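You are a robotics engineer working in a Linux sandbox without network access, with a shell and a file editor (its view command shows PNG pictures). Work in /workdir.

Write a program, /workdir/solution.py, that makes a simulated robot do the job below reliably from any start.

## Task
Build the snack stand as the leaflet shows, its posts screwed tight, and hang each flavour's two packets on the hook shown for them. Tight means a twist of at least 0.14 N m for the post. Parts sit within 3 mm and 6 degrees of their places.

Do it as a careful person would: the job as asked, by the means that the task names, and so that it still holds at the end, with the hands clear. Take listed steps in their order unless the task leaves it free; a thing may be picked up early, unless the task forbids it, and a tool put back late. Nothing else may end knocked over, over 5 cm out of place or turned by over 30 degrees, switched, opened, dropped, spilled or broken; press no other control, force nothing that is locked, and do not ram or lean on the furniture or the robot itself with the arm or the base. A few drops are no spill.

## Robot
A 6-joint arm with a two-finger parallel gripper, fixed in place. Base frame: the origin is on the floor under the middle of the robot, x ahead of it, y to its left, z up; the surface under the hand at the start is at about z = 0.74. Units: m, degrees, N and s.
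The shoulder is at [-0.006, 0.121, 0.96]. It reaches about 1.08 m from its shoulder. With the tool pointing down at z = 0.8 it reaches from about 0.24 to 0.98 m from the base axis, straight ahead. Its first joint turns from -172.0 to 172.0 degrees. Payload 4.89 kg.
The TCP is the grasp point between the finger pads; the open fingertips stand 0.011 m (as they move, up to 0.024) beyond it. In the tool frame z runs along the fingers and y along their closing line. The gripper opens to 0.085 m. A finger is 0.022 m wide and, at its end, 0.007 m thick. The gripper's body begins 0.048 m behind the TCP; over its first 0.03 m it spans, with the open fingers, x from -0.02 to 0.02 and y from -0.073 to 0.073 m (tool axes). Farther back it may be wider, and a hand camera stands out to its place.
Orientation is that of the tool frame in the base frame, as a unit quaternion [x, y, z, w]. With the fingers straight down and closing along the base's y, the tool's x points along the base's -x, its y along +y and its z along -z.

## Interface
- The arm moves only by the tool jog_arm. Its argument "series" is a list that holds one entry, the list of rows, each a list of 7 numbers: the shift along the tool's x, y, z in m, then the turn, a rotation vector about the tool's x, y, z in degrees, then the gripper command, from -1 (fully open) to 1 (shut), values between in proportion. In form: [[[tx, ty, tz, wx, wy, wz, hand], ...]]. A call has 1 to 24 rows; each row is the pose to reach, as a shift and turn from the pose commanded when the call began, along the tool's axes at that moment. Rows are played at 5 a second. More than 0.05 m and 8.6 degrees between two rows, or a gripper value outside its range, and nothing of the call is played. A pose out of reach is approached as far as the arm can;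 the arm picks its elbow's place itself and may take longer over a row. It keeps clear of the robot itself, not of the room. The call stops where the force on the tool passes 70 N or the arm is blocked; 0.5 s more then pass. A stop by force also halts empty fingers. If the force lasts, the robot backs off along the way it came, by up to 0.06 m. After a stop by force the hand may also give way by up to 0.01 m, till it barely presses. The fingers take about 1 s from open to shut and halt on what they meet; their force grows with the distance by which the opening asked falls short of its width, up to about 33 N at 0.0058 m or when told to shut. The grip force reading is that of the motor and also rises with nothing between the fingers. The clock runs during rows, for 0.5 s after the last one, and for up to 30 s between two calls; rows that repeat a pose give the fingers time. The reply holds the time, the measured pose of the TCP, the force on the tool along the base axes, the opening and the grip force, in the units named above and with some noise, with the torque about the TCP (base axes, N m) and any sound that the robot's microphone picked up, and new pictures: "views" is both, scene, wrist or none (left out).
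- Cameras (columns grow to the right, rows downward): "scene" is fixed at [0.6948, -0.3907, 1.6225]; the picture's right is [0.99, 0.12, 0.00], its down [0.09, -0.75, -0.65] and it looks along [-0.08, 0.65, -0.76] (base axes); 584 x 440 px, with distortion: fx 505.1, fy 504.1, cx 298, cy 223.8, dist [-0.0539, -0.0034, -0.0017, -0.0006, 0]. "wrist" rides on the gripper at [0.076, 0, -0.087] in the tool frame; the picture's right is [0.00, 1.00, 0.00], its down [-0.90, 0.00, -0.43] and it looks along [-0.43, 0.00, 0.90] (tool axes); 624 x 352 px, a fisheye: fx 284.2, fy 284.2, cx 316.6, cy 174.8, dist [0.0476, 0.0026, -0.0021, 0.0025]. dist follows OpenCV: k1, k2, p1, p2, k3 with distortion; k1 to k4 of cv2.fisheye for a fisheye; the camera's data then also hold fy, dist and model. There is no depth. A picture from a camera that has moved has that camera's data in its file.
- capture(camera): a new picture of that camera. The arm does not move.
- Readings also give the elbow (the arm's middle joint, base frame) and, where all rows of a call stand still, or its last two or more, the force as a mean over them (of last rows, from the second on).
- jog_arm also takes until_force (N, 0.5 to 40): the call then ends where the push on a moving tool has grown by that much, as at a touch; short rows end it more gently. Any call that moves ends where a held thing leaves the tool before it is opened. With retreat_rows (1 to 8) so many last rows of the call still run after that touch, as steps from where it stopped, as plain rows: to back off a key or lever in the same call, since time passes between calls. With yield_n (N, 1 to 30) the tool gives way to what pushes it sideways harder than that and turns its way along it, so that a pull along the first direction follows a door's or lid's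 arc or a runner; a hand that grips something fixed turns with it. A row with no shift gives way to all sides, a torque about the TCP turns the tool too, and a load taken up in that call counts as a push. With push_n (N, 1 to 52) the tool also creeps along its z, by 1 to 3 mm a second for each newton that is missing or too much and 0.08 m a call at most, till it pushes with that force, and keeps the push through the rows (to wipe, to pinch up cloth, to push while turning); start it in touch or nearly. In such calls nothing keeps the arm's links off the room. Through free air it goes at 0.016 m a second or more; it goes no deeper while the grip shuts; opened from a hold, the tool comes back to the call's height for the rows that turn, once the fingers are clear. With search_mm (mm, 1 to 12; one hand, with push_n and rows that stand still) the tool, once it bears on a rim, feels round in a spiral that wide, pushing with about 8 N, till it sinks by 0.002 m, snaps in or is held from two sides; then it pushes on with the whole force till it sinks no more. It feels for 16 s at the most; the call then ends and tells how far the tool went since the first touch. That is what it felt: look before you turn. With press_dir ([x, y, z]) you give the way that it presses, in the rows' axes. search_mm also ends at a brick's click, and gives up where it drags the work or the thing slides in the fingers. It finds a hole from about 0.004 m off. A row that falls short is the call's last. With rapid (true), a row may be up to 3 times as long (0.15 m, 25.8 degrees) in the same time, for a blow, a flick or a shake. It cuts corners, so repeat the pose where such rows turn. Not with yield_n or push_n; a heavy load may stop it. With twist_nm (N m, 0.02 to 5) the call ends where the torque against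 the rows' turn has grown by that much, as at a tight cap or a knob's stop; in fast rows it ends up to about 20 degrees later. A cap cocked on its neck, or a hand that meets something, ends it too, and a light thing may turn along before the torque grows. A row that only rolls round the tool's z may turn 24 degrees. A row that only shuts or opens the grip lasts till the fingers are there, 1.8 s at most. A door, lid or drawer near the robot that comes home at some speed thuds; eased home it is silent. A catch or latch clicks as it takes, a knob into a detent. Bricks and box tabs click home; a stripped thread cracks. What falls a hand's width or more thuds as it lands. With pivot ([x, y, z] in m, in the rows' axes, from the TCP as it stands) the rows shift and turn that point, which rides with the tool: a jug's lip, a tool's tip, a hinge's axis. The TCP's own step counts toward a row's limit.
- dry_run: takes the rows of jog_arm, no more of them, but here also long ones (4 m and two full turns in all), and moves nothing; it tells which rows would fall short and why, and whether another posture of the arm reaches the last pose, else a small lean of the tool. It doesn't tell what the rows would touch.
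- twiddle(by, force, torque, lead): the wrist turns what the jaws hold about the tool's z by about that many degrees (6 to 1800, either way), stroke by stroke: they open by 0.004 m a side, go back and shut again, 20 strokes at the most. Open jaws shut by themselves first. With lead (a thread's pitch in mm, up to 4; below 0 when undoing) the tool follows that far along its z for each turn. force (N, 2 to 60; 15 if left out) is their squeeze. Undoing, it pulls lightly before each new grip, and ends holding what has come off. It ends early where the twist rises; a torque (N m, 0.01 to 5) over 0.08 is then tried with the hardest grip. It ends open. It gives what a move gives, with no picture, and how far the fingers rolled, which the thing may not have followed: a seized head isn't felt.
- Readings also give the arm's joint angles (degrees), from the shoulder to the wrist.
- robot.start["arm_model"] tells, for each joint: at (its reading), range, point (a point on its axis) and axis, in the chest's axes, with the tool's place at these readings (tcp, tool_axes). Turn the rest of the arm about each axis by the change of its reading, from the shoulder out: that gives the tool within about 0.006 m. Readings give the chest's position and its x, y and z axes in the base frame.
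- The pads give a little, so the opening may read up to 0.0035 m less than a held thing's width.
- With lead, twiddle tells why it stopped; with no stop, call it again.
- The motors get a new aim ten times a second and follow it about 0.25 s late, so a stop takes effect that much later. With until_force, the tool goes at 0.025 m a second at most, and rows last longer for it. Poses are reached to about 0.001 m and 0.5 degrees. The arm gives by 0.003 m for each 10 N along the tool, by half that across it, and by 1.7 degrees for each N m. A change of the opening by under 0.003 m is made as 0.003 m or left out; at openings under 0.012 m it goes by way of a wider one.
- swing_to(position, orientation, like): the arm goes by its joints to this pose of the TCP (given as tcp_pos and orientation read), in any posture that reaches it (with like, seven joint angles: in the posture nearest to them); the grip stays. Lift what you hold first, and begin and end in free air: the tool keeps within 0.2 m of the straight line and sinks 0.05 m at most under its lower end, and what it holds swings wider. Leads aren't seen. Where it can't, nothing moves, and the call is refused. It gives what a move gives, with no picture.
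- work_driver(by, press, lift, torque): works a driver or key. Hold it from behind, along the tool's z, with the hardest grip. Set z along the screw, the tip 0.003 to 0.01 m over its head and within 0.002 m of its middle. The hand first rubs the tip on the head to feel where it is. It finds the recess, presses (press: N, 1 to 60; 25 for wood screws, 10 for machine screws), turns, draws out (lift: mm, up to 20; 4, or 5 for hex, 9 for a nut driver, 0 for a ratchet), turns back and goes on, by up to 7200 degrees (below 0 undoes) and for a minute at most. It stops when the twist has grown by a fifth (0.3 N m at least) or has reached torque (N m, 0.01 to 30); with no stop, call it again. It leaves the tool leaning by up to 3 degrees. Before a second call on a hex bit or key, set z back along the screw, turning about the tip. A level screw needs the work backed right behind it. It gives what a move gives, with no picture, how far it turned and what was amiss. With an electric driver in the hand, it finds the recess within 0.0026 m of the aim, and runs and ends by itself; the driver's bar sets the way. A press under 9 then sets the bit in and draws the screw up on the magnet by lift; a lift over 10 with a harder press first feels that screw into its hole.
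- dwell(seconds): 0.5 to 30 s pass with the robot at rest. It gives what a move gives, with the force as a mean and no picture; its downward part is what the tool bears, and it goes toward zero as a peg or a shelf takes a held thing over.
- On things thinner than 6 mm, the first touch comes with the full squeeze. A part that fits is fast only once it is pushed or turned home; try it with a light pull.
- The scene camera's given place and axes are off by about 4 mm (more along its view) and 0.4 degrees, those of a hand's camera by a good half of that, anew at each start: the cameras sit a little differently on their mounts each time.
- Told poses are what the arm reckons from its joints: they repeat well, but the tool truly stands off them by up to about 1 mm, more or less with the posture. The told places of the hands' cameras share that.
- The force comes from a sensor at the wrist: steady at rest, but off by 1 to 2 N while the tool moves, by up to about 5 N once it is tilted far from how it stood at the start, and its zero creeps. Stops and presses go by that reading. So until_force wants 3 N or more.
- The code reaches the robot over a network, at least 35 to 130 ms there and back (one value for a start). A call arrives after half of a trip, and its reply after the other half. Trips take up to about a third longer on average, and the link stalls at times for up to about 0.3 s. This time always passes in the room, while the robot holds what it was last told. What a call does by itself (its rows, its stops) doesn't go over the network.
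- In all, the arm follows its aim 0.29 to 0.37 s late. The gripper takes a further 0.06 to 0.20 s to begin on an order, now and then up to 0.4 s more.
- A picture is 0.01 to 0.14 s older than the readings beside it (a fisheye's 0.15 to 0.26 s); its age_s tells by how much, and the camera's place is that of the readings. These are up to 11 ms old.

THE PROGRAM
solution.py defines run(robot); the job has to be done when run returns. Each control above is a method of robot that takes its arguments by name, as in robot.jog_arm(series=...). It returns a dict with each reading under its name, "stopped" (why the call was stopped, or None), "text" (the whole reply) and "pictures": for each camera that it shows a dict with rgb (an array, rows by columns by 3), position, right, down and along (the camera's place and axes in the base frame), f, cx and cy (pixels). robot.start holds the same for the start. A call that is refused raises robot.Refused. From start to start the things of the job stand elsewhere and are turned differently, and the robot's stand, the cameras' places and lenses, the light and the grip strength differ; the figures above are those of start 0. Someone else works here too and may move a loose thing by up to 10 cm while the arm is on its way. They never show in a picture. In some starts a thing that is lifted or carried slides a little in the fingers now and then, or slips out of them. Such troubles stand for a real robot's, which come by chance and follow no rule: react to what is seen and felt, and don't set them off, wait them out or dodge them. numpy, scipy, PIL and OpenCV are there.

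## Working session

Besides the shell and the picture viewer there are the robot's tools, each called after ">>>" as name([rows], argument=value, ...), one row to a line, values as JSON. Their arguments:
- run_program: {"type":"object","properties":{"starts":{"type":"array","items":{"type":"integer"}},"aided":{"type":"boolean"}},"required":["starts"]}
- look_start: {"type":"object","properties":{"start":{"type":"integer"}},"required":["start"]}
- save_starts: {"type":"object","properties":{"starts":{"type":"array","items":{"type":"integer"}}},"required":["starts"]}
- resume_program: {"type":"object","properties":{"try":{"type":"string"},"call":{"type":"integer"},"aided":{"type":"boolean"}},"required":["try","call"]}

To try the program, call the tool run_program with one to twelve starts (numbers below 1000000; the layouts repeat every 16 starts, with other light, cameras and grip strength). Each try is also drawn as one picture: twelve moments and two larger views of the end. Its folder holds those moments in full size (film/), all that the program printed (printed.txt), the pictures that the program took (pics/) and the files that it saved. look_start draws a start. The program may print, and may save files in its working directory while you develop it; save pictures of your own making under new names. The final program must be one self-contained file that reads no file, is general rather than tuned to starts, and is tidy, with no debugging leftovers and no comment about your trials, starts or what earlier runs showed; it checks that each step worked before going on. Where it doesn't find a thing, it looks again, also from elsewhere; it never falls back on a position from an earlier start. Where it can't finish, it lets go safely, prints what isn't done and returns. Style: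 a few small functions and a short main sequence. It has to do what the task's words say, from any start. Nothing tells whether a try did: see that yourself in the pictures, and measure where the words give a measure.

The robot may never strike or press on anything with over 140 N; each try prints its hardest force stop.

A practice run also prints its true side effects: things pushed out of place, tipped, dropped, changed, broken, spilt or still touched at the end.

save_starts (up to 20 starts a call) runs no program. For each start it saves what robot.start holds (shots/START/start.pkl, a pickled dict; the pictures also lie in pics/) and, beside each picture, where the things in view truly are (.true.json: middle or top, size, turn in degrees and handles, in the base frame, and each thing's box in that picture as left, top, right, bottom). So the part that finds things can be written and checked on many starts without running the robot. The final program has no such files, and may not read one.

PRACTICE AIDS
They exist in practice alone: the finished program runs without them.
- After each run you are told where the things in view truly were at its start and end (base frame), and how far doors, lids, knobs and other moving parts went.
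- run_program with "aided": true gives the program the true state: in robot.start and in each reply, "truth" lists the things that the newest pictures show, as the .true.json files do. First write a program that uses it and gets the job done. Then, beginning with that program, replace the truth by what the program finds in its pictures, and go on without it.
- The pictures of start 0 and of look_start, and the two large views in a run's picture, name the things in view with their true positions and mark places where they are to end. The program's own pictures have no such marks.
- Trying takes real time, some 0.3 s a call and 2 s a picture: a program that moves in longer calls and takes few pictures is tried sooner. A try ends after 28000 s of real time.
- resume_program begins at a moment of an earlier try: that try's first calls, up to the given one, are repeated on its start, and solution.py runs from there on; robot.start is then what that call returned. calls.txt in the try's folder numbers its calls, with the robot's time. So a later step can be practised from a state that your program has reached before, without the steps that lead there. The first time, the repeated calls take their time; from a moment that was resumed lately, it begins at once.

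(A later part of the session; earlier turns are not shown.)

```bash
cd /workdir; ls; wc -l src/*
```

```text
build.sh
dev
pics
runs
shots
solution.py
src
start0
tmp
   83 src/a_head.py
  138 src/b_shapes.py
  253 src/c_view.py
  213 src/d_search.py
  143 src/e_arm.py
  176 src/f_plan.py
  203 src/g_bench.py
  158 src/h_hand.py
  290 src/i_job.py
 1657 total
```

```bash
cd /workdir; cat src/a_head.py src/b_shapes.py src/c_view.py
```

```text
"""Builds the snack stand: posts, rail, hooks, two rounds of packets, head sign.

Every thing is a set of coloured convex parts. The same parts are used to find it
in the hand camera's pictures, to measure it in the fingers, and to keep clear of it.
Poses are 4 x 4 matrices in metres; shapes and offsets are written in millimetres.
"""
import contextlib
import itertools
from functools import cached_property, lru_cache

import cv2
import numpy as np
from numpy.linalg import inv as inverse
from scipy.ndimage import map_coordinates
from scipy.spatial import ConvexHull
from scipy.spatial.transform import Rotation

cv2.setNumThreads(1)

MM = 0.001
TABLE = 0.74
UP = np.array([0.0, 0.0, 1.0])
FLAVOURS = ("blue", "black", "orange")  # aloo, pudina, ratlami: left to right on the leaflet
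SEATS = (-79, 0, 79)


class Trouble(Exception):
    """A step did not work out."""


# ---------------------------------------------------------------- poses

def pose(position=(0, 0, 0), rotation=np.eye(3)):
    matrix = np.eye(4)
    matrix[:3, :3], matrix[:3, 3] = rotation, position
    return matrix


def shift(x=0, y=0, z=0):
    return pose(np.array([x, y, z]) * MM)


def turn(axis, degrees):
    c, s = np.cos(np.radians(degrees)), np.sin(np.radians(degrees))
    i, j = {"x": (1, 2), "y": (2, 0), "z": (0, 1)}[axis]
    matrix = np.eye(4)
    matrix[i, i], matrix[i, j], matrix[j, i], matrix[j, j] = c, -s, s, c
    return matrix


def twist(step):
    """The pose given by a shift in millimetres and a rotation vector in degrees."""
    return pose(np.array(step[:3]) * MM, cv2.Rodrigues(np.radians(np.array(step[3:], float)))[0])


def untwist(matrix):
    return np.r_[matrix[:3, 3] / MM, Rotation.from_matrix(matrix[:3, :3]).as_rotvec(degrees=True)]


def carry(matrix, points):
    return points @ matrix[:3, :3].T + matrix[:3, 3]


def unit(vectors):
    return vectors / (np.linalg.norm(vectors, axis=-1, keepdims=True) + 1e-12)


def cross(a, b):
    return np.array([a[1] * b[2] - a[2] * b[1], a[2] * b[0] - a[0] * b[2], a[0] * b[1] - a[1] * b[0]])


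def gap(a, b):
    """The distance between two poses in millimetres."""
    return np.linalg.norm(a[:3, 3] - b[:3, 3]) / MM


def bearing(vector):
    return np.degrees(np.arctan2(vector[1], vector[0]))


def angle(a, b):
    return np.degrees(np.arccos(np.clip(unit(a) @ unit(b), -1, 1)))


# ---------------------------------------------------------------- shapes

class Part:
    """A convex piece of one colour. Pieces without a colour only hide and block."""

    def __init__(self, colour, corners):
        self.colour = colour
        self.hull = ConvexHull(np.array(corners, float) * MM)
        self.corners = self.hull.points[self.hull.vertices]
        self.planes = np.unique(self.hull.equations.round(6), axis=0)
        self.centre = self.corners.mean(0)
        self.radius = np.linalg.norm(self.corners - self.centre, axis=1).max()

    @cached_property
    def skin(self):
        """Points spread over the surface, the closer the smaller the piece is."""
        spacing, triangles = max(4 * MM, self.radius / 16), self.hull.points[self.hull.simplices]
        points = []
        for triangle in triangles:
            n = int(np.linalg.norm(triangle - np.roll(triangle, 1, 0), axis=1).max() / spacing) + 1
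            points.append(np.array([(i, j, n - i - j) for i in range(n + 1) for j in range(n + 1 - i)]) @ triangle / n)
        points = np.concatenate([self.corners, *points])
        return points[np.unique((points / spacing).round(), axis=0, return_index=True)[1]]

    def outline(self, eye):
        """Both ends of the edges that bound the piece as seen from eye."""
        hull = self.hull
        facing = hull.equations[:, :3] @ eye + hull.equations[:, 3] > 0
        face, corner = np.nonzero(facing[:, None] & ~facing[hull.neighbors])
        return [hull.points[hull.simplices[face, (corner + k) % 3]] for k in (1, 2)]


def grid(*values):
    return list(itertools.product(*map(np.atleast_1d, values)))


def box(colour, xs, ys, zs):
    return Part(colour, grid(xs, ys, zs))


def rod(colour, start, end, diameter, end_diameter=None):
    axis = unit(np.subtract(end, start))
    a = unit(np.cross(axis, np.eye(3)[np.argmin(abs(axis))]))
    phases = np.arange(16)[:, None] * np.pi / 8
    ring = 0.506 * (np.cos(phases) * a + np.sin(phases) * np.cross(axis, a))
    return Part(colour, np.r_[start + ring * diameter, end + ring * (end_diameter or diameter)])


def pouch(colour, *sections):
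    """A stretch of a packet's body from (height, thickness) sections shaped like a lens."""
    return Part(colour, [(x, side * (1 + (thickness / 2 - 1) * (1 - (x / 29) ** 2)), z)
                         for z, thickness in sections for x in np.linspace(-29, 29, 7) for side in (-1, 1)])


def sheet(xs, heights):
    """Points on the leaflet, which leans back."""
    return [(x, height / 2 - 96, height * 0.866) for x in xs for height in heights]


def packet_parts(colour):
    return [box(colour, (-29, 29), (-1, 1), (78, 108)), pouch(colour, (78, 2), (66, 11), (54, 15)),
            pouch("white", (54, 15), (43, 17)), pouch(colour, (43, 17), (0, 17)),
            rod("not " + colour, (0, -0.1, HOLE), (0, 0.1, HOLE), 11.2)]


ENDS, HOLE = (-118, 118), 93  # where the posts stand, and how high a packet's hole is
BOARDS = ("hook board", "packet board")
FIXTURES, FLAT = (*BOARDS, "leaflet"), (*BOARDS, "foot")
SHAPES = {
    "foot": [box("red", (-135, 135), (-62.5, 62.5), (4, 8))]
    + [rod("not red", (x, 37.5, 8), (x, 37.5, 23), 8) for x in ENDS],
    "post": [rod("pale", (0, 0, 0), (0, 0, 114), 16), rod("black", (0, 0, 114), (0, 0, 130), 25),
             rod("metal", (0, 0, 130), (0, 0, 159), 9), rod("metal", (0, 0, 159), (0, 0, 167), 9, 4)],
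    "rail": [box("red", (-110, 110), (-3, 3), (0, 20))] + [rod("red", (x, 0, 0), (x, 0, 20), 19) for x in ENDS]
    + [box("red", (x + d - 2, x + d + 2), (-3, 3), (20, 24)) for x in SEATS for d in (-12.3, 12.3)],
    "hook": [box("metal", (-9, 9), (-2.5, 2.5), (2, 17)), box("metal", (-9, 9), (-6.5, 6.5), (-19, 2)),
             rod("metal", (0, -6, -11), (0, -70, -11), 4), rod("metal", (0, -70, -11), (0, -82, -7.5), 4)],
    "sign": [box("yellow", (-128, 128), (-2, 2), (20, 73))]
    + [rod("yellow", (x, 0, 0), (x, 0, 20), 17) for x in ENDS],
    "hook board": [box("wood", (-135, 135), (-125, 125), (0, 10)), box(None, (-105, 105), (-34, -28), (10, 40))],
    "packet board": [box("wood", (-125, 125), (-110, 110), (0, 10))]
    + [box(None, (-120, 120), (y - 18, y + 18), (10, 28)) for y in (-80, -5)],
    "leaflet": [Part(None, [*sheet((-210, 210), (0, 306)), (-210, 97, 0), (210, 97, 0)]),
                Part("red", [*sheet((73, 196), (20, 76)), (135, -73, 42.5)])],
    **{colour: packet_parts(colour) for colour in FLAVOURS},
}


def fingertip(width):
    """How far the fingertips stand beyond the TCP at this opening."""
    return 24.5 - 57.15 + np.sqrt(57.15 ** 2 - (width / 2 - 5.3) ** 2)


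@lru_cache(None)
def hand_parts(width):
    """Pads, fingers, links and palm in the tool's frame at an opening in whole millimetres."""
    half, tip = width / 2 + 0.15, fingertip(width)
    pad = [(-11, tip), (7, tip), (11, tip - 3.7), (11, tip - 37.5), (-11, tip - 37.5)]
    links = [(8, [(half + 7, tip - 6), (half + 13, tip - 8), (half + 14, tip - 40), (half + 7, tip - 40)]),
             (14, [(half + 2, tip - 39), (half + 31, tip - 41), (half + 31, tip - 54), (half + 2, tip - 54)]),
             (20, [(half + 1, tip - 44), (half + 13, tip - 40), (20, -95), (6, -95)]),
             (14, [(half + 20, tip - 48), (half + 31, tip - 48), (68, -95), (50, -100)])]
    return ([Part("black", [(x, side * y, z) for x, z in pad for y in (half, half + 6.5)]) for side in (-1, 1)]
            + [Part(None, [(x, side * y, z) for x in (-depth, depth) for y, z in outline])
               for side in (-1, 1) for depth, outline in links]
            + [box(None, (-21, 21), (-40, 40), (-100, -57))])


class Thing:
    def __init__(self, kind, where, parts=None):
        self.kind, self.pose, self.parts = kind, where, parts or SHAPES[kind]
        self.share = 0  # of its outline, when it was found

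    def point(self, x=0, y=0, z=0):
        return carry(self.pose, np.array([x, y, z]) * MM)

    def centre(self):
        corners = np.concatenate([part.corners for part in self.parts])
        return carry(self.pose, (corners.min(0) + corners.max(0)) / 2)

    def skin(self):
        return carry(self.pose, np.concatenate([part.skin for part in self.parts]))

    def set_on_table(self, within=3):
        """Lets a thing that is at about the table's height rest just on it."""
        height = self.skin()[:, 2].min() - TABLE
        if height < within * MM:
            self.pose = pose(-height * UP) @ self.pose

    def distances(self, points):
        """How far each point is outside the thing, in millimetres; a little less near corners."""
        local, least = carry(inverse(self.pose), points), np.full(len(points), 50 * MM)
        for part in self.parts:
            near = np.nonzero(((local - part.centre) ** 2).sum(1) < (part.radius + 30 * MM) ** 2)[0]
            least[near] = np.minimum(least[near], (part.planes[:, :3] @ local[near].T + part.planes[:, 3:]).max(0))
        return least / MM


# ---------------------------------------------------------------- pictures

# Each colour as soft ranges (out, in, in, out) of hue, saturation, value and chroma, the table being grey.
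# Relief is how far a pixel differs from its surroundings.
COLOURS = {
    "red": dict(hue=(-35, -25, 7, 12), saturation=(0.15, 0.3), chroma=(0.08, 0.16)),
    "orange": dict(hue=(5, 10, 20, 25), saturation=(0.15, 0.3), chroma=(0.08, 0.16)),
    "wood": dict(hue=(20, 25, 37, 42), saturation=(0.18, 0.28), chroma=(0.05, 0.1)),
    "yellow": dict(hue=(36, 42, 85, 95), saturation=(0.3, 0.45), chroma=(0.06, 0.12)),
    "blue": dict(hue=(214, 220, 250, 265), saturation=(0.17, 0.28), chroma=(0.06, 0.12)),
    "black": dict(value=(0.58, 0.38), chroma=(0.16, 0.1)),
    "white": dict(saturation=(0.25, 0.15), value=(0.4, 0.6)),
    "metal": dict(saturation=(0.3, 0.12), value=(0.25, 0.4)),
    "pale": dict(saturation=(0.5, 0.3), value=(0.15, 0.3)),
    "wire": dict(saturation=(0.35, 0.15), value=(0.2, 0.35), relief=(0.03, 0.1)),
    "table": dict(saturation=(0.08, 0.04), value=(0.4, 0.55)),
}


class Lens:
    """What is learnt about the hand camera: its true seat and the table's colour in it."""

    def __init__(self):
        self.seat = np.eye(4)
        self.grey = np.full(3, 175.0)

    def balance(self, views):
        """Takes the commonest pale colour next to the colourful things for the table's."""
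        samples = []
        for view in views:
            _, saturation, value = cv2.split(cv2.cvtColor(view.rgb, cv2.COLOR_RGB2HSV))
            near = cv2.dilate(((saturation > 110) & (value > 80)).astype(np.uint8), np.ones((41, 41)))
            samples.append(cv2.blur(view.rgb, (5, 5))[(near > 0) & (saturation < 70) & (value > 90)][::5])
        pale = np.concatenate(samples).astype(float)
        tint = pale[:, [0, 2]] / pale[:, [1]]
        counts, *bins = np.histogram2d(*tint.T, bins=60, range=[(0.7, 1.3)] * 2)
        peak = np.unravel_index(cv2.blur(counts, (3, 3)).argmax(), counts.shape)
        common = abs(tint - [edges[i] + 0.005 for edges, i in zip(bins, peak)]).max(1) < 0.025
        self.grey = np.percentile(pale[common], 65, axis=0)
        for view in views:
            view.maps.clear()


class View:
    """One picture of the hand camera, with the hand's place."""

    def __init__(self, reply, lens):
        self.data = reply["pictures"]["wrist"]
        self.rgb, self.lens, self.maps = self.data["rgb"], lens, {}
        axes = np.array([self.data[name] for name in ("right", "down", "along")]).T
        self.told = pose(self.data["position"], Rotation.from_matrix(axes).as_matrix())
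        self.hand = Thing("hand", tool_pose(reply), hand_parts(round(reply["gripper_width"] / MM)))

    @property
    def eye(self):
        return (self.told @ self.lens.seat)[:3, 3]

    def project(self, points):
        x, y, z = np.moveaxis(carry(inverse(self.told @ self.lens.seat), points), -1, 0)
        radius = np.hypot(x, y) + 1e-9
        a = np.minimum(np.arctan2(radius, z), 1.5)
        scale = a * np.polyval([*self.data["dist"][3::-1], 1], a * a) / radius
        return np.stack([self.data["f"] * x * scale + self.data["cx"],
                         self.data["fy"] * y * scale + self.data["cy"]], -1)

    def map(self, colour):
        """How well each pixel fits a colour, 0 to 255; "clear" is what the hand leaves open."""
        if colour.startswith("not "):
            return 255 - self.map(colour[4:])
        if colour not in self.maps:
            self.maps[colour] = self.area_past([]) if colour == "clear" else self.colour_area(colour)
        return self.maps[colour]

    def colour_area(self, colour):
        balanced = cv2.GaussianBlur((self.rgb / self.lens.grey).astype(np.float32), (3, 3), 0.6)
        hue, saturation, value = cv2.split(cv2.cvtColor(balanced, cv2.COLOR_RGB2HSV))
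        measures = dict(hue=(hue + 60) % 360 - 60, saturation=saturation, value=value, chroma=saturation * value)
        if "relief" in COLOURS[colour]:
            measures["relief"] = abs(balanced - cv2.medianBlur(self.rgb, 21) / self.lens.grey).max(2)
        fit = 255.0
        for name, bounds in COLOURS[colour].items():
            for out, within in (bounds[:2], bounds[:-3:-1])[:len(bounds) // 2]:
                fit = fit * np.clip((measures[name] - out) / (within - out), 0, 1)
        if "relief" in COLOURS[colour]:
            fit = cv2.morphologyEx(fit, cv2.MORPH_CLOSE, np.ones((3, 3)))
        return fit.astype(np.uint8)

    def area_past(self, screens):
        """The part of the picture that neither the hand nor these things cover."""
        area = np.zeros(self.rgb.shape[:2], np.uint8)
        cv2.circle(area, (round(self.data["cx"]), round(self.data["cy"])), 305, 255, -1)
        for thing in (self.hand, *screens):
            for part in thing.parts:
                pixels = self.project(carry(thing.pose, part.corners if thing is self.hand else part.skin))
                cv2.fillConvexPoly(area, cv2.convexHull(pixels.round().astype(np.int32)), 0)
        return cv2.erode(area, np.ones((5, 5)), borderValue=0)


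def tool_pose(reply):
    return pose(reply["tcp_pos"], Rotation.from_quat(reply["orientation"]).as_matrix())


def sample(image, pixels):
    pixels = pixels.astype(np.float32)
    return cv2.remap(image, pixels[..., 0], pixels[..., 1], cv2.INTER_LINEAR).astype(np.float32)


def first_hits(eye, rays, things):
    """How far each ray goes till it meets a part, and that part's colour."""
    distance, colour = np.full(len(rays), np.inf), np.full(len(rays), None)
    for thing in things:
        start, along = carry(inverse(thing.pose), eye), rays @ thing.pose[:3, :3]
        for part in thing.parts:
            offset = part.centre - start
            near = np.nonzero(offset @ offset - (along @ offset) ** 2 < part.radius ** 2)[0]
            if len(near):
                slope = along[near] @ part.planes[:, :3].T + 1e-12
                reach = -(part.planes[:, :3] @ start + part.planes[:, 3]) / slope
                enter = np.where(slope < 0, reach, 0).max(1)
                hit = (enter < np.where(slope > 0, reach, np.inf).min(1)) & (enter < distance[near])
                distance[near[hit]] = enter[hit]
                colour[near[hit]] = "black" if thing.kind == "hand" else part.colour
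    return distance, colour


# ---------------------------------------------------------------- measuring by outlines

class Outline:
    """The points of a thing's outline that a view should show against another colour."""

    def __init__(self, thing, view, others):
        self.thing, self.view = thing, view
        eye = carry(inverse(thing.pose), view.eye)
        points, outward, owners = [], [], []
        for part in (part for part in thing.parts if part.colour):
            a, b = part.outline(eye)
            spacing = max(0.014 * np.linalg.norm(part.centre - eye), part.radius / 20)
            ends = np.r_[0, np.cumsum(np.linalg.norm(b - a, axis=1))]
            steps = np.interp(np.arange(spacing / 2, ends[-1], spacing), ends, np.arange(len(ends)))
            edge = steps.astype(int)
            spots = a[edge] + (b - a)[edge] * (steps % 1)[:, None]
            across = unit(np.cross((b - a)[edge], spots - eye))
            points.append(spots)
            outward.append(across * np.sign((across * (spots - part.centre)).sum(1))[:, None])
            owners += [part] * len(spots)
        points, colours = np.concatenate(points), np.array([part.colour for part in owners])
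        distance = np.linalg.norm(points - eye, axis=1)
        outward = np.concatenate(outward) * distance[:, None] / view.data["f"]
        keep = sample(view.map("clear"), view.project(carry(thing.pose, points))[None])[0] > 250
        keep |= thing is view.hand
        scene = list(dict.fromkeys([thing, view.hand, *others]))
        for side in (-1, 2.5):
            depth, colour = first_hits(view.eye, unit(carry(thing.pose, points + side * outward) - view.eye), scene)
            keep &= depth > distance - np.where((side < 0) & (colour == colours), 25, 4) * MM
        keep &= np.array([own == f"not {behind}" if own.startswith("not ") else own != behind
                          for own, behind in zip(colours, colour)])
        self.points, self.outward, self.colours = points[keep], outward[keep], colours[keep]
        self.owners = np.array([id(part) for part in owners])[keep]

    def pixels(self, offset=0):
        return self.view.project(carry(self.thing.pose, self.points + offset))

    def match(self, reach):
        """Looks across the outline, reach pixels each way, for the edge with the right colour inside."""
        pixels = self.pixels()
        self.normals = unit(self.pixels(self.outward) - pixels)
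        offsets = np.arange(-reach - 2, reach + 2.1, 0.5)
        lines = pixels[:, None] + self.normals[:, None] * offsets[:, None]
        shades = sample(self.view.rgb, lines) / self.view.lens.grey
        contrast = np.linalg.norm(shades[:, 5:-3] - shades[:, 3:-5], axis=2)
        fits = np.zeros(lines.shape[:2])
        for colour in set(self.colours):
            fits[self.colours == colour] = sample(self.view.map(colour), lines[self.colours == colour]) / 255
        score = contrast * np.clip(fits[:, :-8] - 0.8 * fits[:, 8:], 0, 1)
        best = (score / (1 + (offsets[4:-4] / reach) ** 2)).argmax(1)
        rows = np.arange(len(best))
        around = np.clip(best[:, None] + np.arange(-3, 4), 0, contrast.shape[1] - 1)
        weights = contrast[rows[:, None], around]
        weights = np.clip(weights - 0.6 * weights.max(1, keepdims=True), 1e-9, None)
        found = (offsets[4:-4][around] * weights).sum(1) / weights.sum(1)
        self.targets, self.valid = pixels + self.normals * found[:, None], score[rows, best] > 0.02

    def errors(self):
        return ((self.pixels() - self.targets) * self.normals).sum(1)[self.valid]


def adjust(outlines, place, spreads, reaches):
    """Finds the step for place(step) that lays the outlines on their edges; spreads bound each value."""
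    spreads = np.array(spreads, float)
    step, free = np.zeros(len(spreads)), np.nonzero(spreads)[0]

    def errors(trial):
        place(trial)
        return np.concatenate([outline.errors() for outline in outlines])

    for reach in reaches:
        for outline in outlines:
            outline.match(reach)
        error = errors(step)
        slopes = np.array([errors(step + 0.1 * np.eye(len(step))[i]) - error for i in free]).T / 0.1
        prior, change = np.diag(4 / spreads[free] ** 2), np.zeros(len(free))
        for tolerance in np.geomspace(reach, reach / 4, 5):
            weighted = slopes.T / (1 + ((error + slopes @ change) / tolerance) ** 2) ** 2
            change = -np.linalg.solve(weighted @ slopes + prior, weighted @ error + prior @ step[free])
        step[free] += change
        place(step)


def found_share(outlines):
    """How much of the outlines lies on edges; small parts count as much as large ones."""
    owners, counts = np.unique(np.concatenate([outline.owners for outline in outlines]), return_counts=True)
    hits = np.concatenate([outline.owners[outline.valid][abs(outline.errors()) < 1.2] for outline in outlines])
    return np.average((hits == owners[:, None]).sum(1) / counts, weights=np.minimum(counts, 15))


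def outlines_of(things, views, scene):
    outlines = (Outline(thing, view, scene) for thing in things for view in views)
    return [outline for outline in outlines if len(outline.points) > 2]


def measure(group, views, scene, spreads, frame=None, reaches=(6, 4, 2, 2)):
    """Moves a rigid group of things onto its outline and tells what share of the outline was found.

    The spreads are the likely shifts (mm) and turns (degrees) along the frame's axes.
    The share is nan for a group that is out of sight.
    """
    frame = pose(group[0].centre()) if frame is None else frame
    relative = [inverse(frame) @ thing.pose for thing in group]
    outlines = outlines_of(group, views, scene + group)

    def place(step):
        moved = frame @ twist(step)
        for thing, local in zip(group, relative):
            thing.pose = moved @ local

    if sum(len(outline.points) for outline in outlines) < 15:
        return np.nan
    adjust(outlines, place, spreads, reaches)
    return found_share(outlines)


def calibrate(lens, foot, views):
    """Finds the camera's true seat from the open fingers and from the foot, seen from many sides."""
    for reaches in ((12, 8, 5, 3), (3, 2, 2)):
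        outlines = outlines_of([foot], views, []) + [Outline(view.hand, view, []) for view in views]
        seat, start = lens.seat, foot.pose

        def place(step):
            lens.seat = seat @ twist(step[:6])
            foot.pose = start @ shift(*step[6:8]) @ turn("z", step[8])

        adjust(outlines, place, (10, 10, 10, 2, 2, 2, 20, 20, 5), reaches)
```

```bash
cd /workdir; cat src/d_search.py src/e_arm.py
```

```text
# ---------------------------------------------------------------- searching

def around(half_x, half_y, z, count=4):
    xs, ys = np.linspace(-half_x, half_x, count + 2)[1:-1], np.linspace(-half_y, half_y, count + 2)[1:-1]
    return grid((-half_x, half_x), ys, z) + grid(xs, (-half_y, half_y), z)


def packet_probes(colour):
    return [(colour, 3, grid((-24, -12, 12, 24), 0, (84, 102))), (colour, 2, grid((-23, 23), 0, (33, 66))),
            ("white", 1, grid((-20, -10, 0, 10, 20), 0, 48)),
            ("not " + colour, 3, grid((-37, 37), 0, (66, 102)) + grid((-20, 0, 20), 0, 118))]


# Spots on and beside each thing, as (colour, weight, points), that tell it from others.
PROBES = {
    "foot": [("red", 2, around(129, 57, 8)), ("not red", 2, around(142, 69, 8)),
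             ("white", 1, grid(range(-50, 51, 10), -45, 8))],
    "post": [("black", 3, around(7, 7, 122, 2)), ("not black", 2, around(22, 22, 122, 2)),
             ("wire", 2, grid(0, 0, (50, 75, 100, 140, 150, 160)))],
    "rail": [("red", 1, grid(np.linspace(-123, 123, 12), 0, 12)),
             ("not red", 1, grid((-90, -30, 30, 90), (-16, 16), 12) + grid((-135, 135), 0, 12))],
    "hook": [("wire", 2, grid((-5, 5), 0, (0, -12, 12))), ("wire", 3, grid(0, range(-75, -10, 10), -11)),
             ("not wire", 3, grid((-18, 18), 0, (-8, 12)) + grid((-10, 10), (-70, -50, -30), -11)
              + grid(0, (-70, -50, -30), (-21, -1)) + [(0, 16, 0), (0, -94, -5)])],
    "sign": [("yellow", 1, grid(np.linspace(-123, 123, 8), 0, (26, 68)) + grid(ENDS, 0, 10)),
             ("not yellow", 1, grid((-136, 136), 0, 68) + grid((-90, -30, 30, 90), 0, 86))],
    "hook board": [("wood", 1, around(129, 119, 10)), ("not wood", 1, around(142, 132, 10))],
    "packet board": [("wood", 1, around(119, 104, 10)), ("not wood", 1, around(132, 117, 10))],
    "leaflet": [("red", 2, sheet((-135, 0, 85, 135, 185), [25])), ("red", 1, sheet((-135, 0, 135), [112])),
                ("white", 2, sheet((-190, -80, -55, 55), (25, 112)))],
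    **{colour: packet_probes(colour) for colour in FLAVOURS},
}

# How each thing usually stands or lies, above a point of the table.
RESTS = {
    **dict.fromkeys(FIXTURES + ("foot",), [shift()]),
    **dict.fromkeys(("post", "rail", "sign"), [shift(z=10)]),
    **dict.fromkeys(FLAVOURS, [shift(z=5), shift(0, -54, 12) @ turn("x", -90)]),
    "hook": [shift(z=40) @ turn("x", 2)],
}


class Chart:
    """Colours over a square of the table, level by level, as the views agree on them past the screens."""

    CELL = 3 * MM

    def __init__(self, views, centre, half, screens=()):
        self.views, self.levels, self.size = views, {}, int(2 * half / self.CELL)
        self.origin = np.array([centre[0] - half, centre[1] - half, TABLE])
        self.areas = [view.area_past(screens) for view in views]

    def level(self, colour, height):
        if (colour, height) not in self.levels:
            steps = np.arange(0, self.size + 2, 3) * self.CELL
            points = self.origin + np.stack(np.broadcast_arrays(steps[:, None], steps, height * MM), -1)
            fine = np.stack(np.meshgrid(*[np.arange(self.size) / 3] * 2), -1)
            total, seen = 0.0, 0.3
            for view, area in zip(self.views, self.areas):
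                pixels = sample(view.project(points).astype(np.float32), fine)
                clear = sample(area, pixels) / 255
                total, seen = total + clear * sample(view.map(colour), pixels), seen + clear
            self.levels[colour, height] = (total / seen).astype(np.uint8)
        return self.levels[colour, height]


def agreement(kind, means):
    """The score for the mean fit, 0 to 255, of each group of a thing's probes."""
    weights = [weight for _, weight, _ in PROBES[kind]]
    return np.prod([(0.05 + mean / 268) ** (weight / sum(weights)) for mean, weight in zip(means, weights)], axis=0)


def rested(chart, kind, rest):
    """Sets a resting thing on each cell of its colour, turned every way; gives the best scores and poses."""
    groups = [(colour, carry(rest, np.array(points) * MM)) for colour, _, points in PROBES[kind]]
    anchor = groups[0][1][0] * (1, 1, 0)
    extent = max(np.linalg.norm((points - anchor)[:, :2], axis=1).max() for _, points in groups)
    border = int(extent / chart.CELL) + 2
    levels = [[np.pad(chart.level(colour, 2 * round(z / MM / 2)), border) for z in points[:, 2]]
              for colour, points in groups]
    spread = np.ones((25, 25) if kind == "foot" else (3, 3))  # something may lie on the foot
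    coloured = cv2.dilate(levels[0][0], spread)[border:-border, border:-border] > 70
    cells, width = np.flatnonzero(np.pad(coloured, border)), chart.size + 2 * border
    best, yaws = np.zeros((2, len(cells)))
    for yaw in np.linspace(0, 360, int(extent * 900), endpoint=False):
        means, spin = [], turn("z", yaw)[:2, :3].T / chart.CELL
        for maps, (_, points) in zip(levels, groups):
            offsets = ((points - anchor) @ spin).round().astype(int) @ (width, 1)
            hits = sum(level.take(cells + offset).astype(np.uint16) for level, offset in zip(maps, offsets))
            means.append(hits / np.float32(len(maps)))
        score = agreement(kind, means)
        yaws[score > best] = yaw
        best = np.maximum(best, score)
    places = chart.origin + np.c_[cells // width - border, cells % width - border, 0 * cells] * chart.CELL
    return [(best[i], pose(places[i]) @ turn("z", yaws[i]) @ pose(-anchor) @ rest)
            for i in np.argsort(-best)[:1500] if best[i] > 0.35]


def tumbled(chart, kind, throws=100000, kept=400, steps=24):
    """Throws a thing at random on the cells of its colour and betters the best throws; gives scores and poses."""
    random, heights = np.random.default_rng(0), range(0, 210, round(chart.CELL / MM))
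    solids = [np.stack([chart.level(colour, z) for z in heights], -1) for colour, _, _ in PROBES[kind]]
    probes = [np.array(points) * MM / chart.CELL for _, _, points in PROBES[kind]]
    middle, cells = probes[0].mean(0), np.argwhere(solids[0] > 90)
    corners = ConvexHull(Thing(kind, pose()).skin() / chart.CELL - middle)
    corners = corners.points[np.unique((corners.points @ random.normal(size=(3, 40))).argmax(0))]
    if not len(cells):
        return []

    def scores(places, turns):
        turns = turns.as_matrix()
        spots = (np.moveaxis(places[:, :, None] + turns @ (points - middle).T, 1, 0) for points in probes)
        means = [map_coordinates(*pair, order=1, mode="nearest").mean(1) for pair in zip(solids, spots)]
        lowest = (places[:, 2:] + turns[:, 2] @ corners.T).min(1) * chart.CELL / MM
        return agreement(kind, means) * np.interp(lowest, (-9, -2, 12, 36, 180), (0.3, 1, 1, 0.9, 0.7))

    odds = (solids[0][tuple(cells.T)] / 255) ** 4 / (1 + (cells[:, 2] / 15) ** 2)
    turns = Rotation.from_quat(random.normal(size=(throws, 4)))
    places = random.choice(cells, throws, p=odds / odds.sum()) - turns.apply(random.choice(probes[0] - middle, throws))
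    best = np.argsort(-scores(places, turns))[:kept]
    for size in np.geomspace(2, 0.4, 12):
        jolts = random.normal(size=(kept * steps, 6)) * np.tile(np.linspace(0, size, steps), kept)[:, None]
        places = places[best.repeat(steps)] + jolts[:, :3]
        turns = Rotation.from_rotvec(jolts[:, 3:] / 8) * turns[best.repeat(steps)]
        score = scores(places, turns)
        best = score.reshape(kept, steps).argmax(1) + steps * np.arange(kept)
    return [(score[i], pose(chart.origin + (places[i] - turns[i].apply(middle)) * chart.CELL, turns[i].as_matrix()))
            for i in best]


def guesses(chart, kind, anyhow=False):
    """The likeliest distinct poses of such a thing, at its usual rest or lying anyhow, best first."""
    found = tumbled(chart, kind) if anyhow else [match for rest in RESTS[kind] for match in rested(chart, kind, rest)]
    marks = np.concatenate([part.corners[:1] for part in SHAPES[kind]])
    taken = np.zeros((0, *marks.shape))
    for score, where in sorted(found, key=lambda match: -match[0]):
        spots = carry(where, marks)
        if len(taken) < 100 and (np.linalg.norm(taken - spots, axis=2).max(1) > 20 * MM).all():
            taken = np.r_[taken, [spots]]
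            yield score, Thing(kind, where)


LEVEL, LOOSE = (10, 10, 0, 0, 0, 10), (6, 6, 6, 12, 12, 12)
SURE, LIKELY, GONE = 0.7, 0.45, 0.35  # shares of an outline


def overlaps(thing, others):
    skin, below = thing.skin(), () if thing.kind in FIXTURES else FLAT
    return any((other.distances(skin) < 2).mean() > 0.2 for other in others if other.kind not in below)


def fit(thing, views, scene, spreads):
    """Settles a guess on its outline and tells the share found."""
    measure([thing], views, scene, spreads)
    share = measure([thing], views, scene, spreads, reaches=(3, 2))
    if thing.kind not in FIXTURES + FLAT:
        thing.set_on_table()
    return np.nan_to_num(share)


def best_of(trials, count, known):
    """Up to count things that are apart from the known ones and each other, out of (merit, thing) pairs."""
    found = []
    for _, thing in sorted(trials, key=lambda trial: -trial[0]):
        if len(found) < count and not overlaps(thing, known + found):
            found.append(thing)
    return found


def find(kind, count, chart, known):
    """Up to count things of a kind, at their usual rest, that are none of the known ones."""
    spreads = (10, 10, 5, 5, 5, 10) if kind in FLAVOURS else LEVEL if kind in FIXTURES + FLAT else (10, 10, 3, 1, 1, 10)
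    found, fair = [], []
    fresh = ((score, thing) for score, thing in guesses(chart, kind) if not overlaps(thing, known + found)
             and (kind not in FIXTURES or angle(thing.pose[:3, 1], thing.point() * (1, 1, 0)) < 90))
    for score, thing in itertools.islice(fresh, 6 + 2 * count):
        share = thing.share = fit(thing, chart.views, known + found, spreads)
        if share > SURE and kind not in BOARDS and not overlaps(thing, known + found):
            found.append(thing)
        elif share > LIKELY:
            fair.append((share + score, thing))
        if len(found) == count:
            break
    return found + best_of(fair, count - len(found), known + found)


# Slim things, whose roll about their length a chart hardly tells: that axis, a point on it, and their sides.
SLIM = {"hook": ("y", (0, -40, -11), 4), "rail": ("x", (0, 0, 10), 4), "post": ("z", (0, 0, 0), 1)}


def rolls(thing):
    """A slim thing with each of its sides turned up."""
    if thing.kind not in SLIM:
        return [thing]
    axis, point, sides = SLIM[thing.kind]
    poses = [thing.pose @ shift(*point) @ turn(axis, degrees) @ inverse(shift(*point)) for degrees in range(360)]
    first = np.argmax([where[2, 0 if axis == "z" else 2] for where in poses])
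    return [Thing(thing.kind, poses[(first + 90 * side) % 360]) for side in range(sides)]


def find_anyhow(kind, count, chart, known):
    """Up to count things of a kind that may have fallen and are none of the known ones."""
    trials, scene = [], [thing for thing in known if thing.kind != "foot"]
    for anyhow in (False, True):
        fresh = (guess for guess in guesses(chart, kind, anyhow) if not overlaps(guess[1], known))
        for score, guess in itertools.islice(fresh, 2 + 2 * count + 4 * anyhow):
            for thing in rolls(guess):
                thing.share = fit(thing, chart.views, scene, LOOSE)
                if thing.share > LIKELY:
                    trials.append((thing.share + score / 2, thing))
    return best_of(trials, count, known)


# ---------------------------------------------------------------- the arm

DOWN = turn("y", 180)
SHOULDER = np.array([0.06, 0.0, 0.96])
STRETCH, ROLL, STEEP = 0.812, 168, -0.45  # limits of the arm's length, the wrist's roll, the tool's upward part
EYE, SIGHT = np.array([0.076, 0, -0.087]), np.array([-0.43, 0, 0.903])  # the camera's place and view on the tool
WIDE = 85  # the widest opening


class Posture:
    """How the arm stands for a pose of the tool."""

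    def __init__(self, tool):
        outer = tool[:3, 3] - 0.2422 * tool[:3, 2]
        x, y, _ = outer - SHOULDER
        swing = np.arctan2(y, x) - np.arcsin(0.134 / max(np.hypot(x, y), 0.134))
        self.side = np.array([-np.sin(swing), np.cos(swing), 0])
        link = unit(cross(tool[:3, 2], self.side))
        self.wrist = np.array([outer, outer - 0.1 * link, outer - 0.1 * link - 0.134 * self.side])
        self.stretch = np.linalg.norm(self.wrist[2] - SHOULDER)
        self.roll = np.degrees(np.arctan2(link @ tool[:3, 1], -link @ tool[:3, 0]))
        self.strain = abs(self.roll) / 1000 + 4 * (1 + tool[2, 2]) ** 2
        self.possible = bool(0.25 < self.stretch < STRETCH and abs(self.roll) < ROLL
                             and abs(tool[:3, 2] @ self.side) < 0.87 and tool[2, 2] < STEEP)


def rolled(tool, roll):
    return tool @ turn("z", roll - Posture(tool).roll)


def lifted(tool, load, height):
    """The pose raised till the load's points are at that height, leaning outward where the arm is too short."""
    points = carry(tool, load)
    pivot, side = pose(points[points[:, 2].argmin()]), Posture(tool).side
    for lean in range(45):
        high = pivot @ twist([0, 0, 0, *(-lean * side)]) @ inverse(pivot) @ tool
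        high[2, 3] += max(height - carry(high, load)[:, 2].min(), 0)
        if Posture(high).stretch < STRETCH:
            break
    return high


def ascent(tool, load, height):
    """Poses straight up from this one till the load is at that height."""
    lowest = carry(tool, load)[:, 2].min()
    levels = np.linspace(lowest, height, max(int((height - lowest) / 0.04) + 2, 0))
    return [tool] + [lifted(tool, load, level) for level in levels[1:]]


def crossing(start, end):
    """Poses from one place to another that keep the wrist's roll within its range."""
    ends = np.array([[*tool[:3, 3], *tool[:3, 2], Posture(tool).roll] for tool in (start, end)])
    change = ends[1] - ends[0]
    turning = np.hypot(abs(change[6]) + abs(bearing(start[:3, 3]) - bearing(end[:3, 3])), angle(*ends[:, 3:6]))
    for values in np.linspace(*ends, int(max(np.linalg.norm(change[:3]) / 0.042, turning / 6)) + 2):
        z = unit(values[3:6])
        y = unit(cross(z, (1, 0, 0)))
        yield rolled(pose(values[:3], np.c_[cross(y, z), y, z]), values[6])


TOUCHED, LOOSENED = "as much as was asked", "left the tool"  # words in the reasons for a stop


class Arm:
    """Moves the robot and keeps track of the pose and opening that it was told."""

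    def __init__(self, robot):
        self.robot, self.reply, self.opening = robot, robot.start, WIDE
        self.aim = self.tool
        self.carried = None  # the width of what is being carried

    @property
    def tool(self):
        return tool_pose(self.reply)

    @property
    def width(self):
        return self.reply["gripper_width"] / MM

    def grips(self, width):
        """Whether the fingers press on something that wide."""
        return max(width - 6, width / 2) < self.width < width + 2 and self.reply["gripper_force"] > 0.8

    def jog(self, poses, views="none", **guard):
        """One call; gives the reason if it ended early."""
        steps = [untwist(inverse(self.aim) @ tool) for tool in poses]
        rows = [[*map(float, step * (MM, MM, MM, 1, 1, 1)), 1 - 2 * self.opening / WIDE] for step in steps]
        try:
            self.reply = self.robot.jog_arm(series=[rows], views=views, **guard)
        except self.robot.Refused as refusal:
            raise Trouble(refusal) from refusal
        stopped = self.reply["stopped"] or ""
        self.aim = self.tool if stopped or "push_n" in guard else poses[-1]
        if self.carried and not self.grips(self.carried):
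            raise Trouble("the thing has slipped out of the fingers")
        return stopped

    def follow(self, poses, stride=45, **guard):
        """Goes through the poses in strides of so many millimetres; tells whether a touch ended it."""
        rows = []
        for start, end in zip([self.aim, *poses], poses):
            step = untwist(inverse(start) @ end)
            effort = max(np.linalg.norm(step[:3]) / stride, np.linalg.norm(step[3:]) / 6.5)
            rows += [start @ twist(step * share) for share in np.linspace(0, 1, int(effort + 1.999))[1:]]
        for first in range(0, len(rows), 22):
            stopped = self.jog(rows[first:first + 22], **guard)
            if TOUCHED in stopped:
                return True
            if LOOSENED in stopped:  # a soft thing that gives may read so too; jog checks the grip
                steps = [np.linalg.norm(untwist(inverse(self.aim) @ row)) for row in rows[first:first + 22]]
                return self.follow(rows[first + np.argmin(steps) + 1:], stride, **guard)
            if stopped:
                raise Trouble(stopped)
        return False

    def settle(self, tool):
        """Goes to a pose nearby and allows for what the readings show to be left."""
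        self.follow([tool], stride=15)
        self.jog([tool] * 2)
        self.aim = self.aim @ twist(untwist(inverse(self.aim) @ self.tool) * 0.7)

    def rub(self, sweep):
        """Slides to and fro by a vector while pressing lightly."""
        shares = np.interp(np.arange(1, 25), (0, 6, 18, 24), (0, 1, -1, 0))
        self.jog([pose(share * sweep) @ self.aim for share in shares], push_n=4, yield_n=4)

    def grip(self, opening):
        self.opening, self.carried = opening, None
        for _ in range(4):
            if not self.jog([self.aim] * 3):
                break

    def picture(self):
        self.jog([self.aim] * 2, views="wrist")
        return self.reply

    def tighten(self):
        """Screws down what is between the fingers; tells whether it came tight."""
        self.reply = self.robot.twiddle(by=1800, lead=1.25, torque=0.2, force=20)
        self.aim, self.opening = self.tool, round(self.width)
        return "rose to the torque" in self.reply["text"]
```

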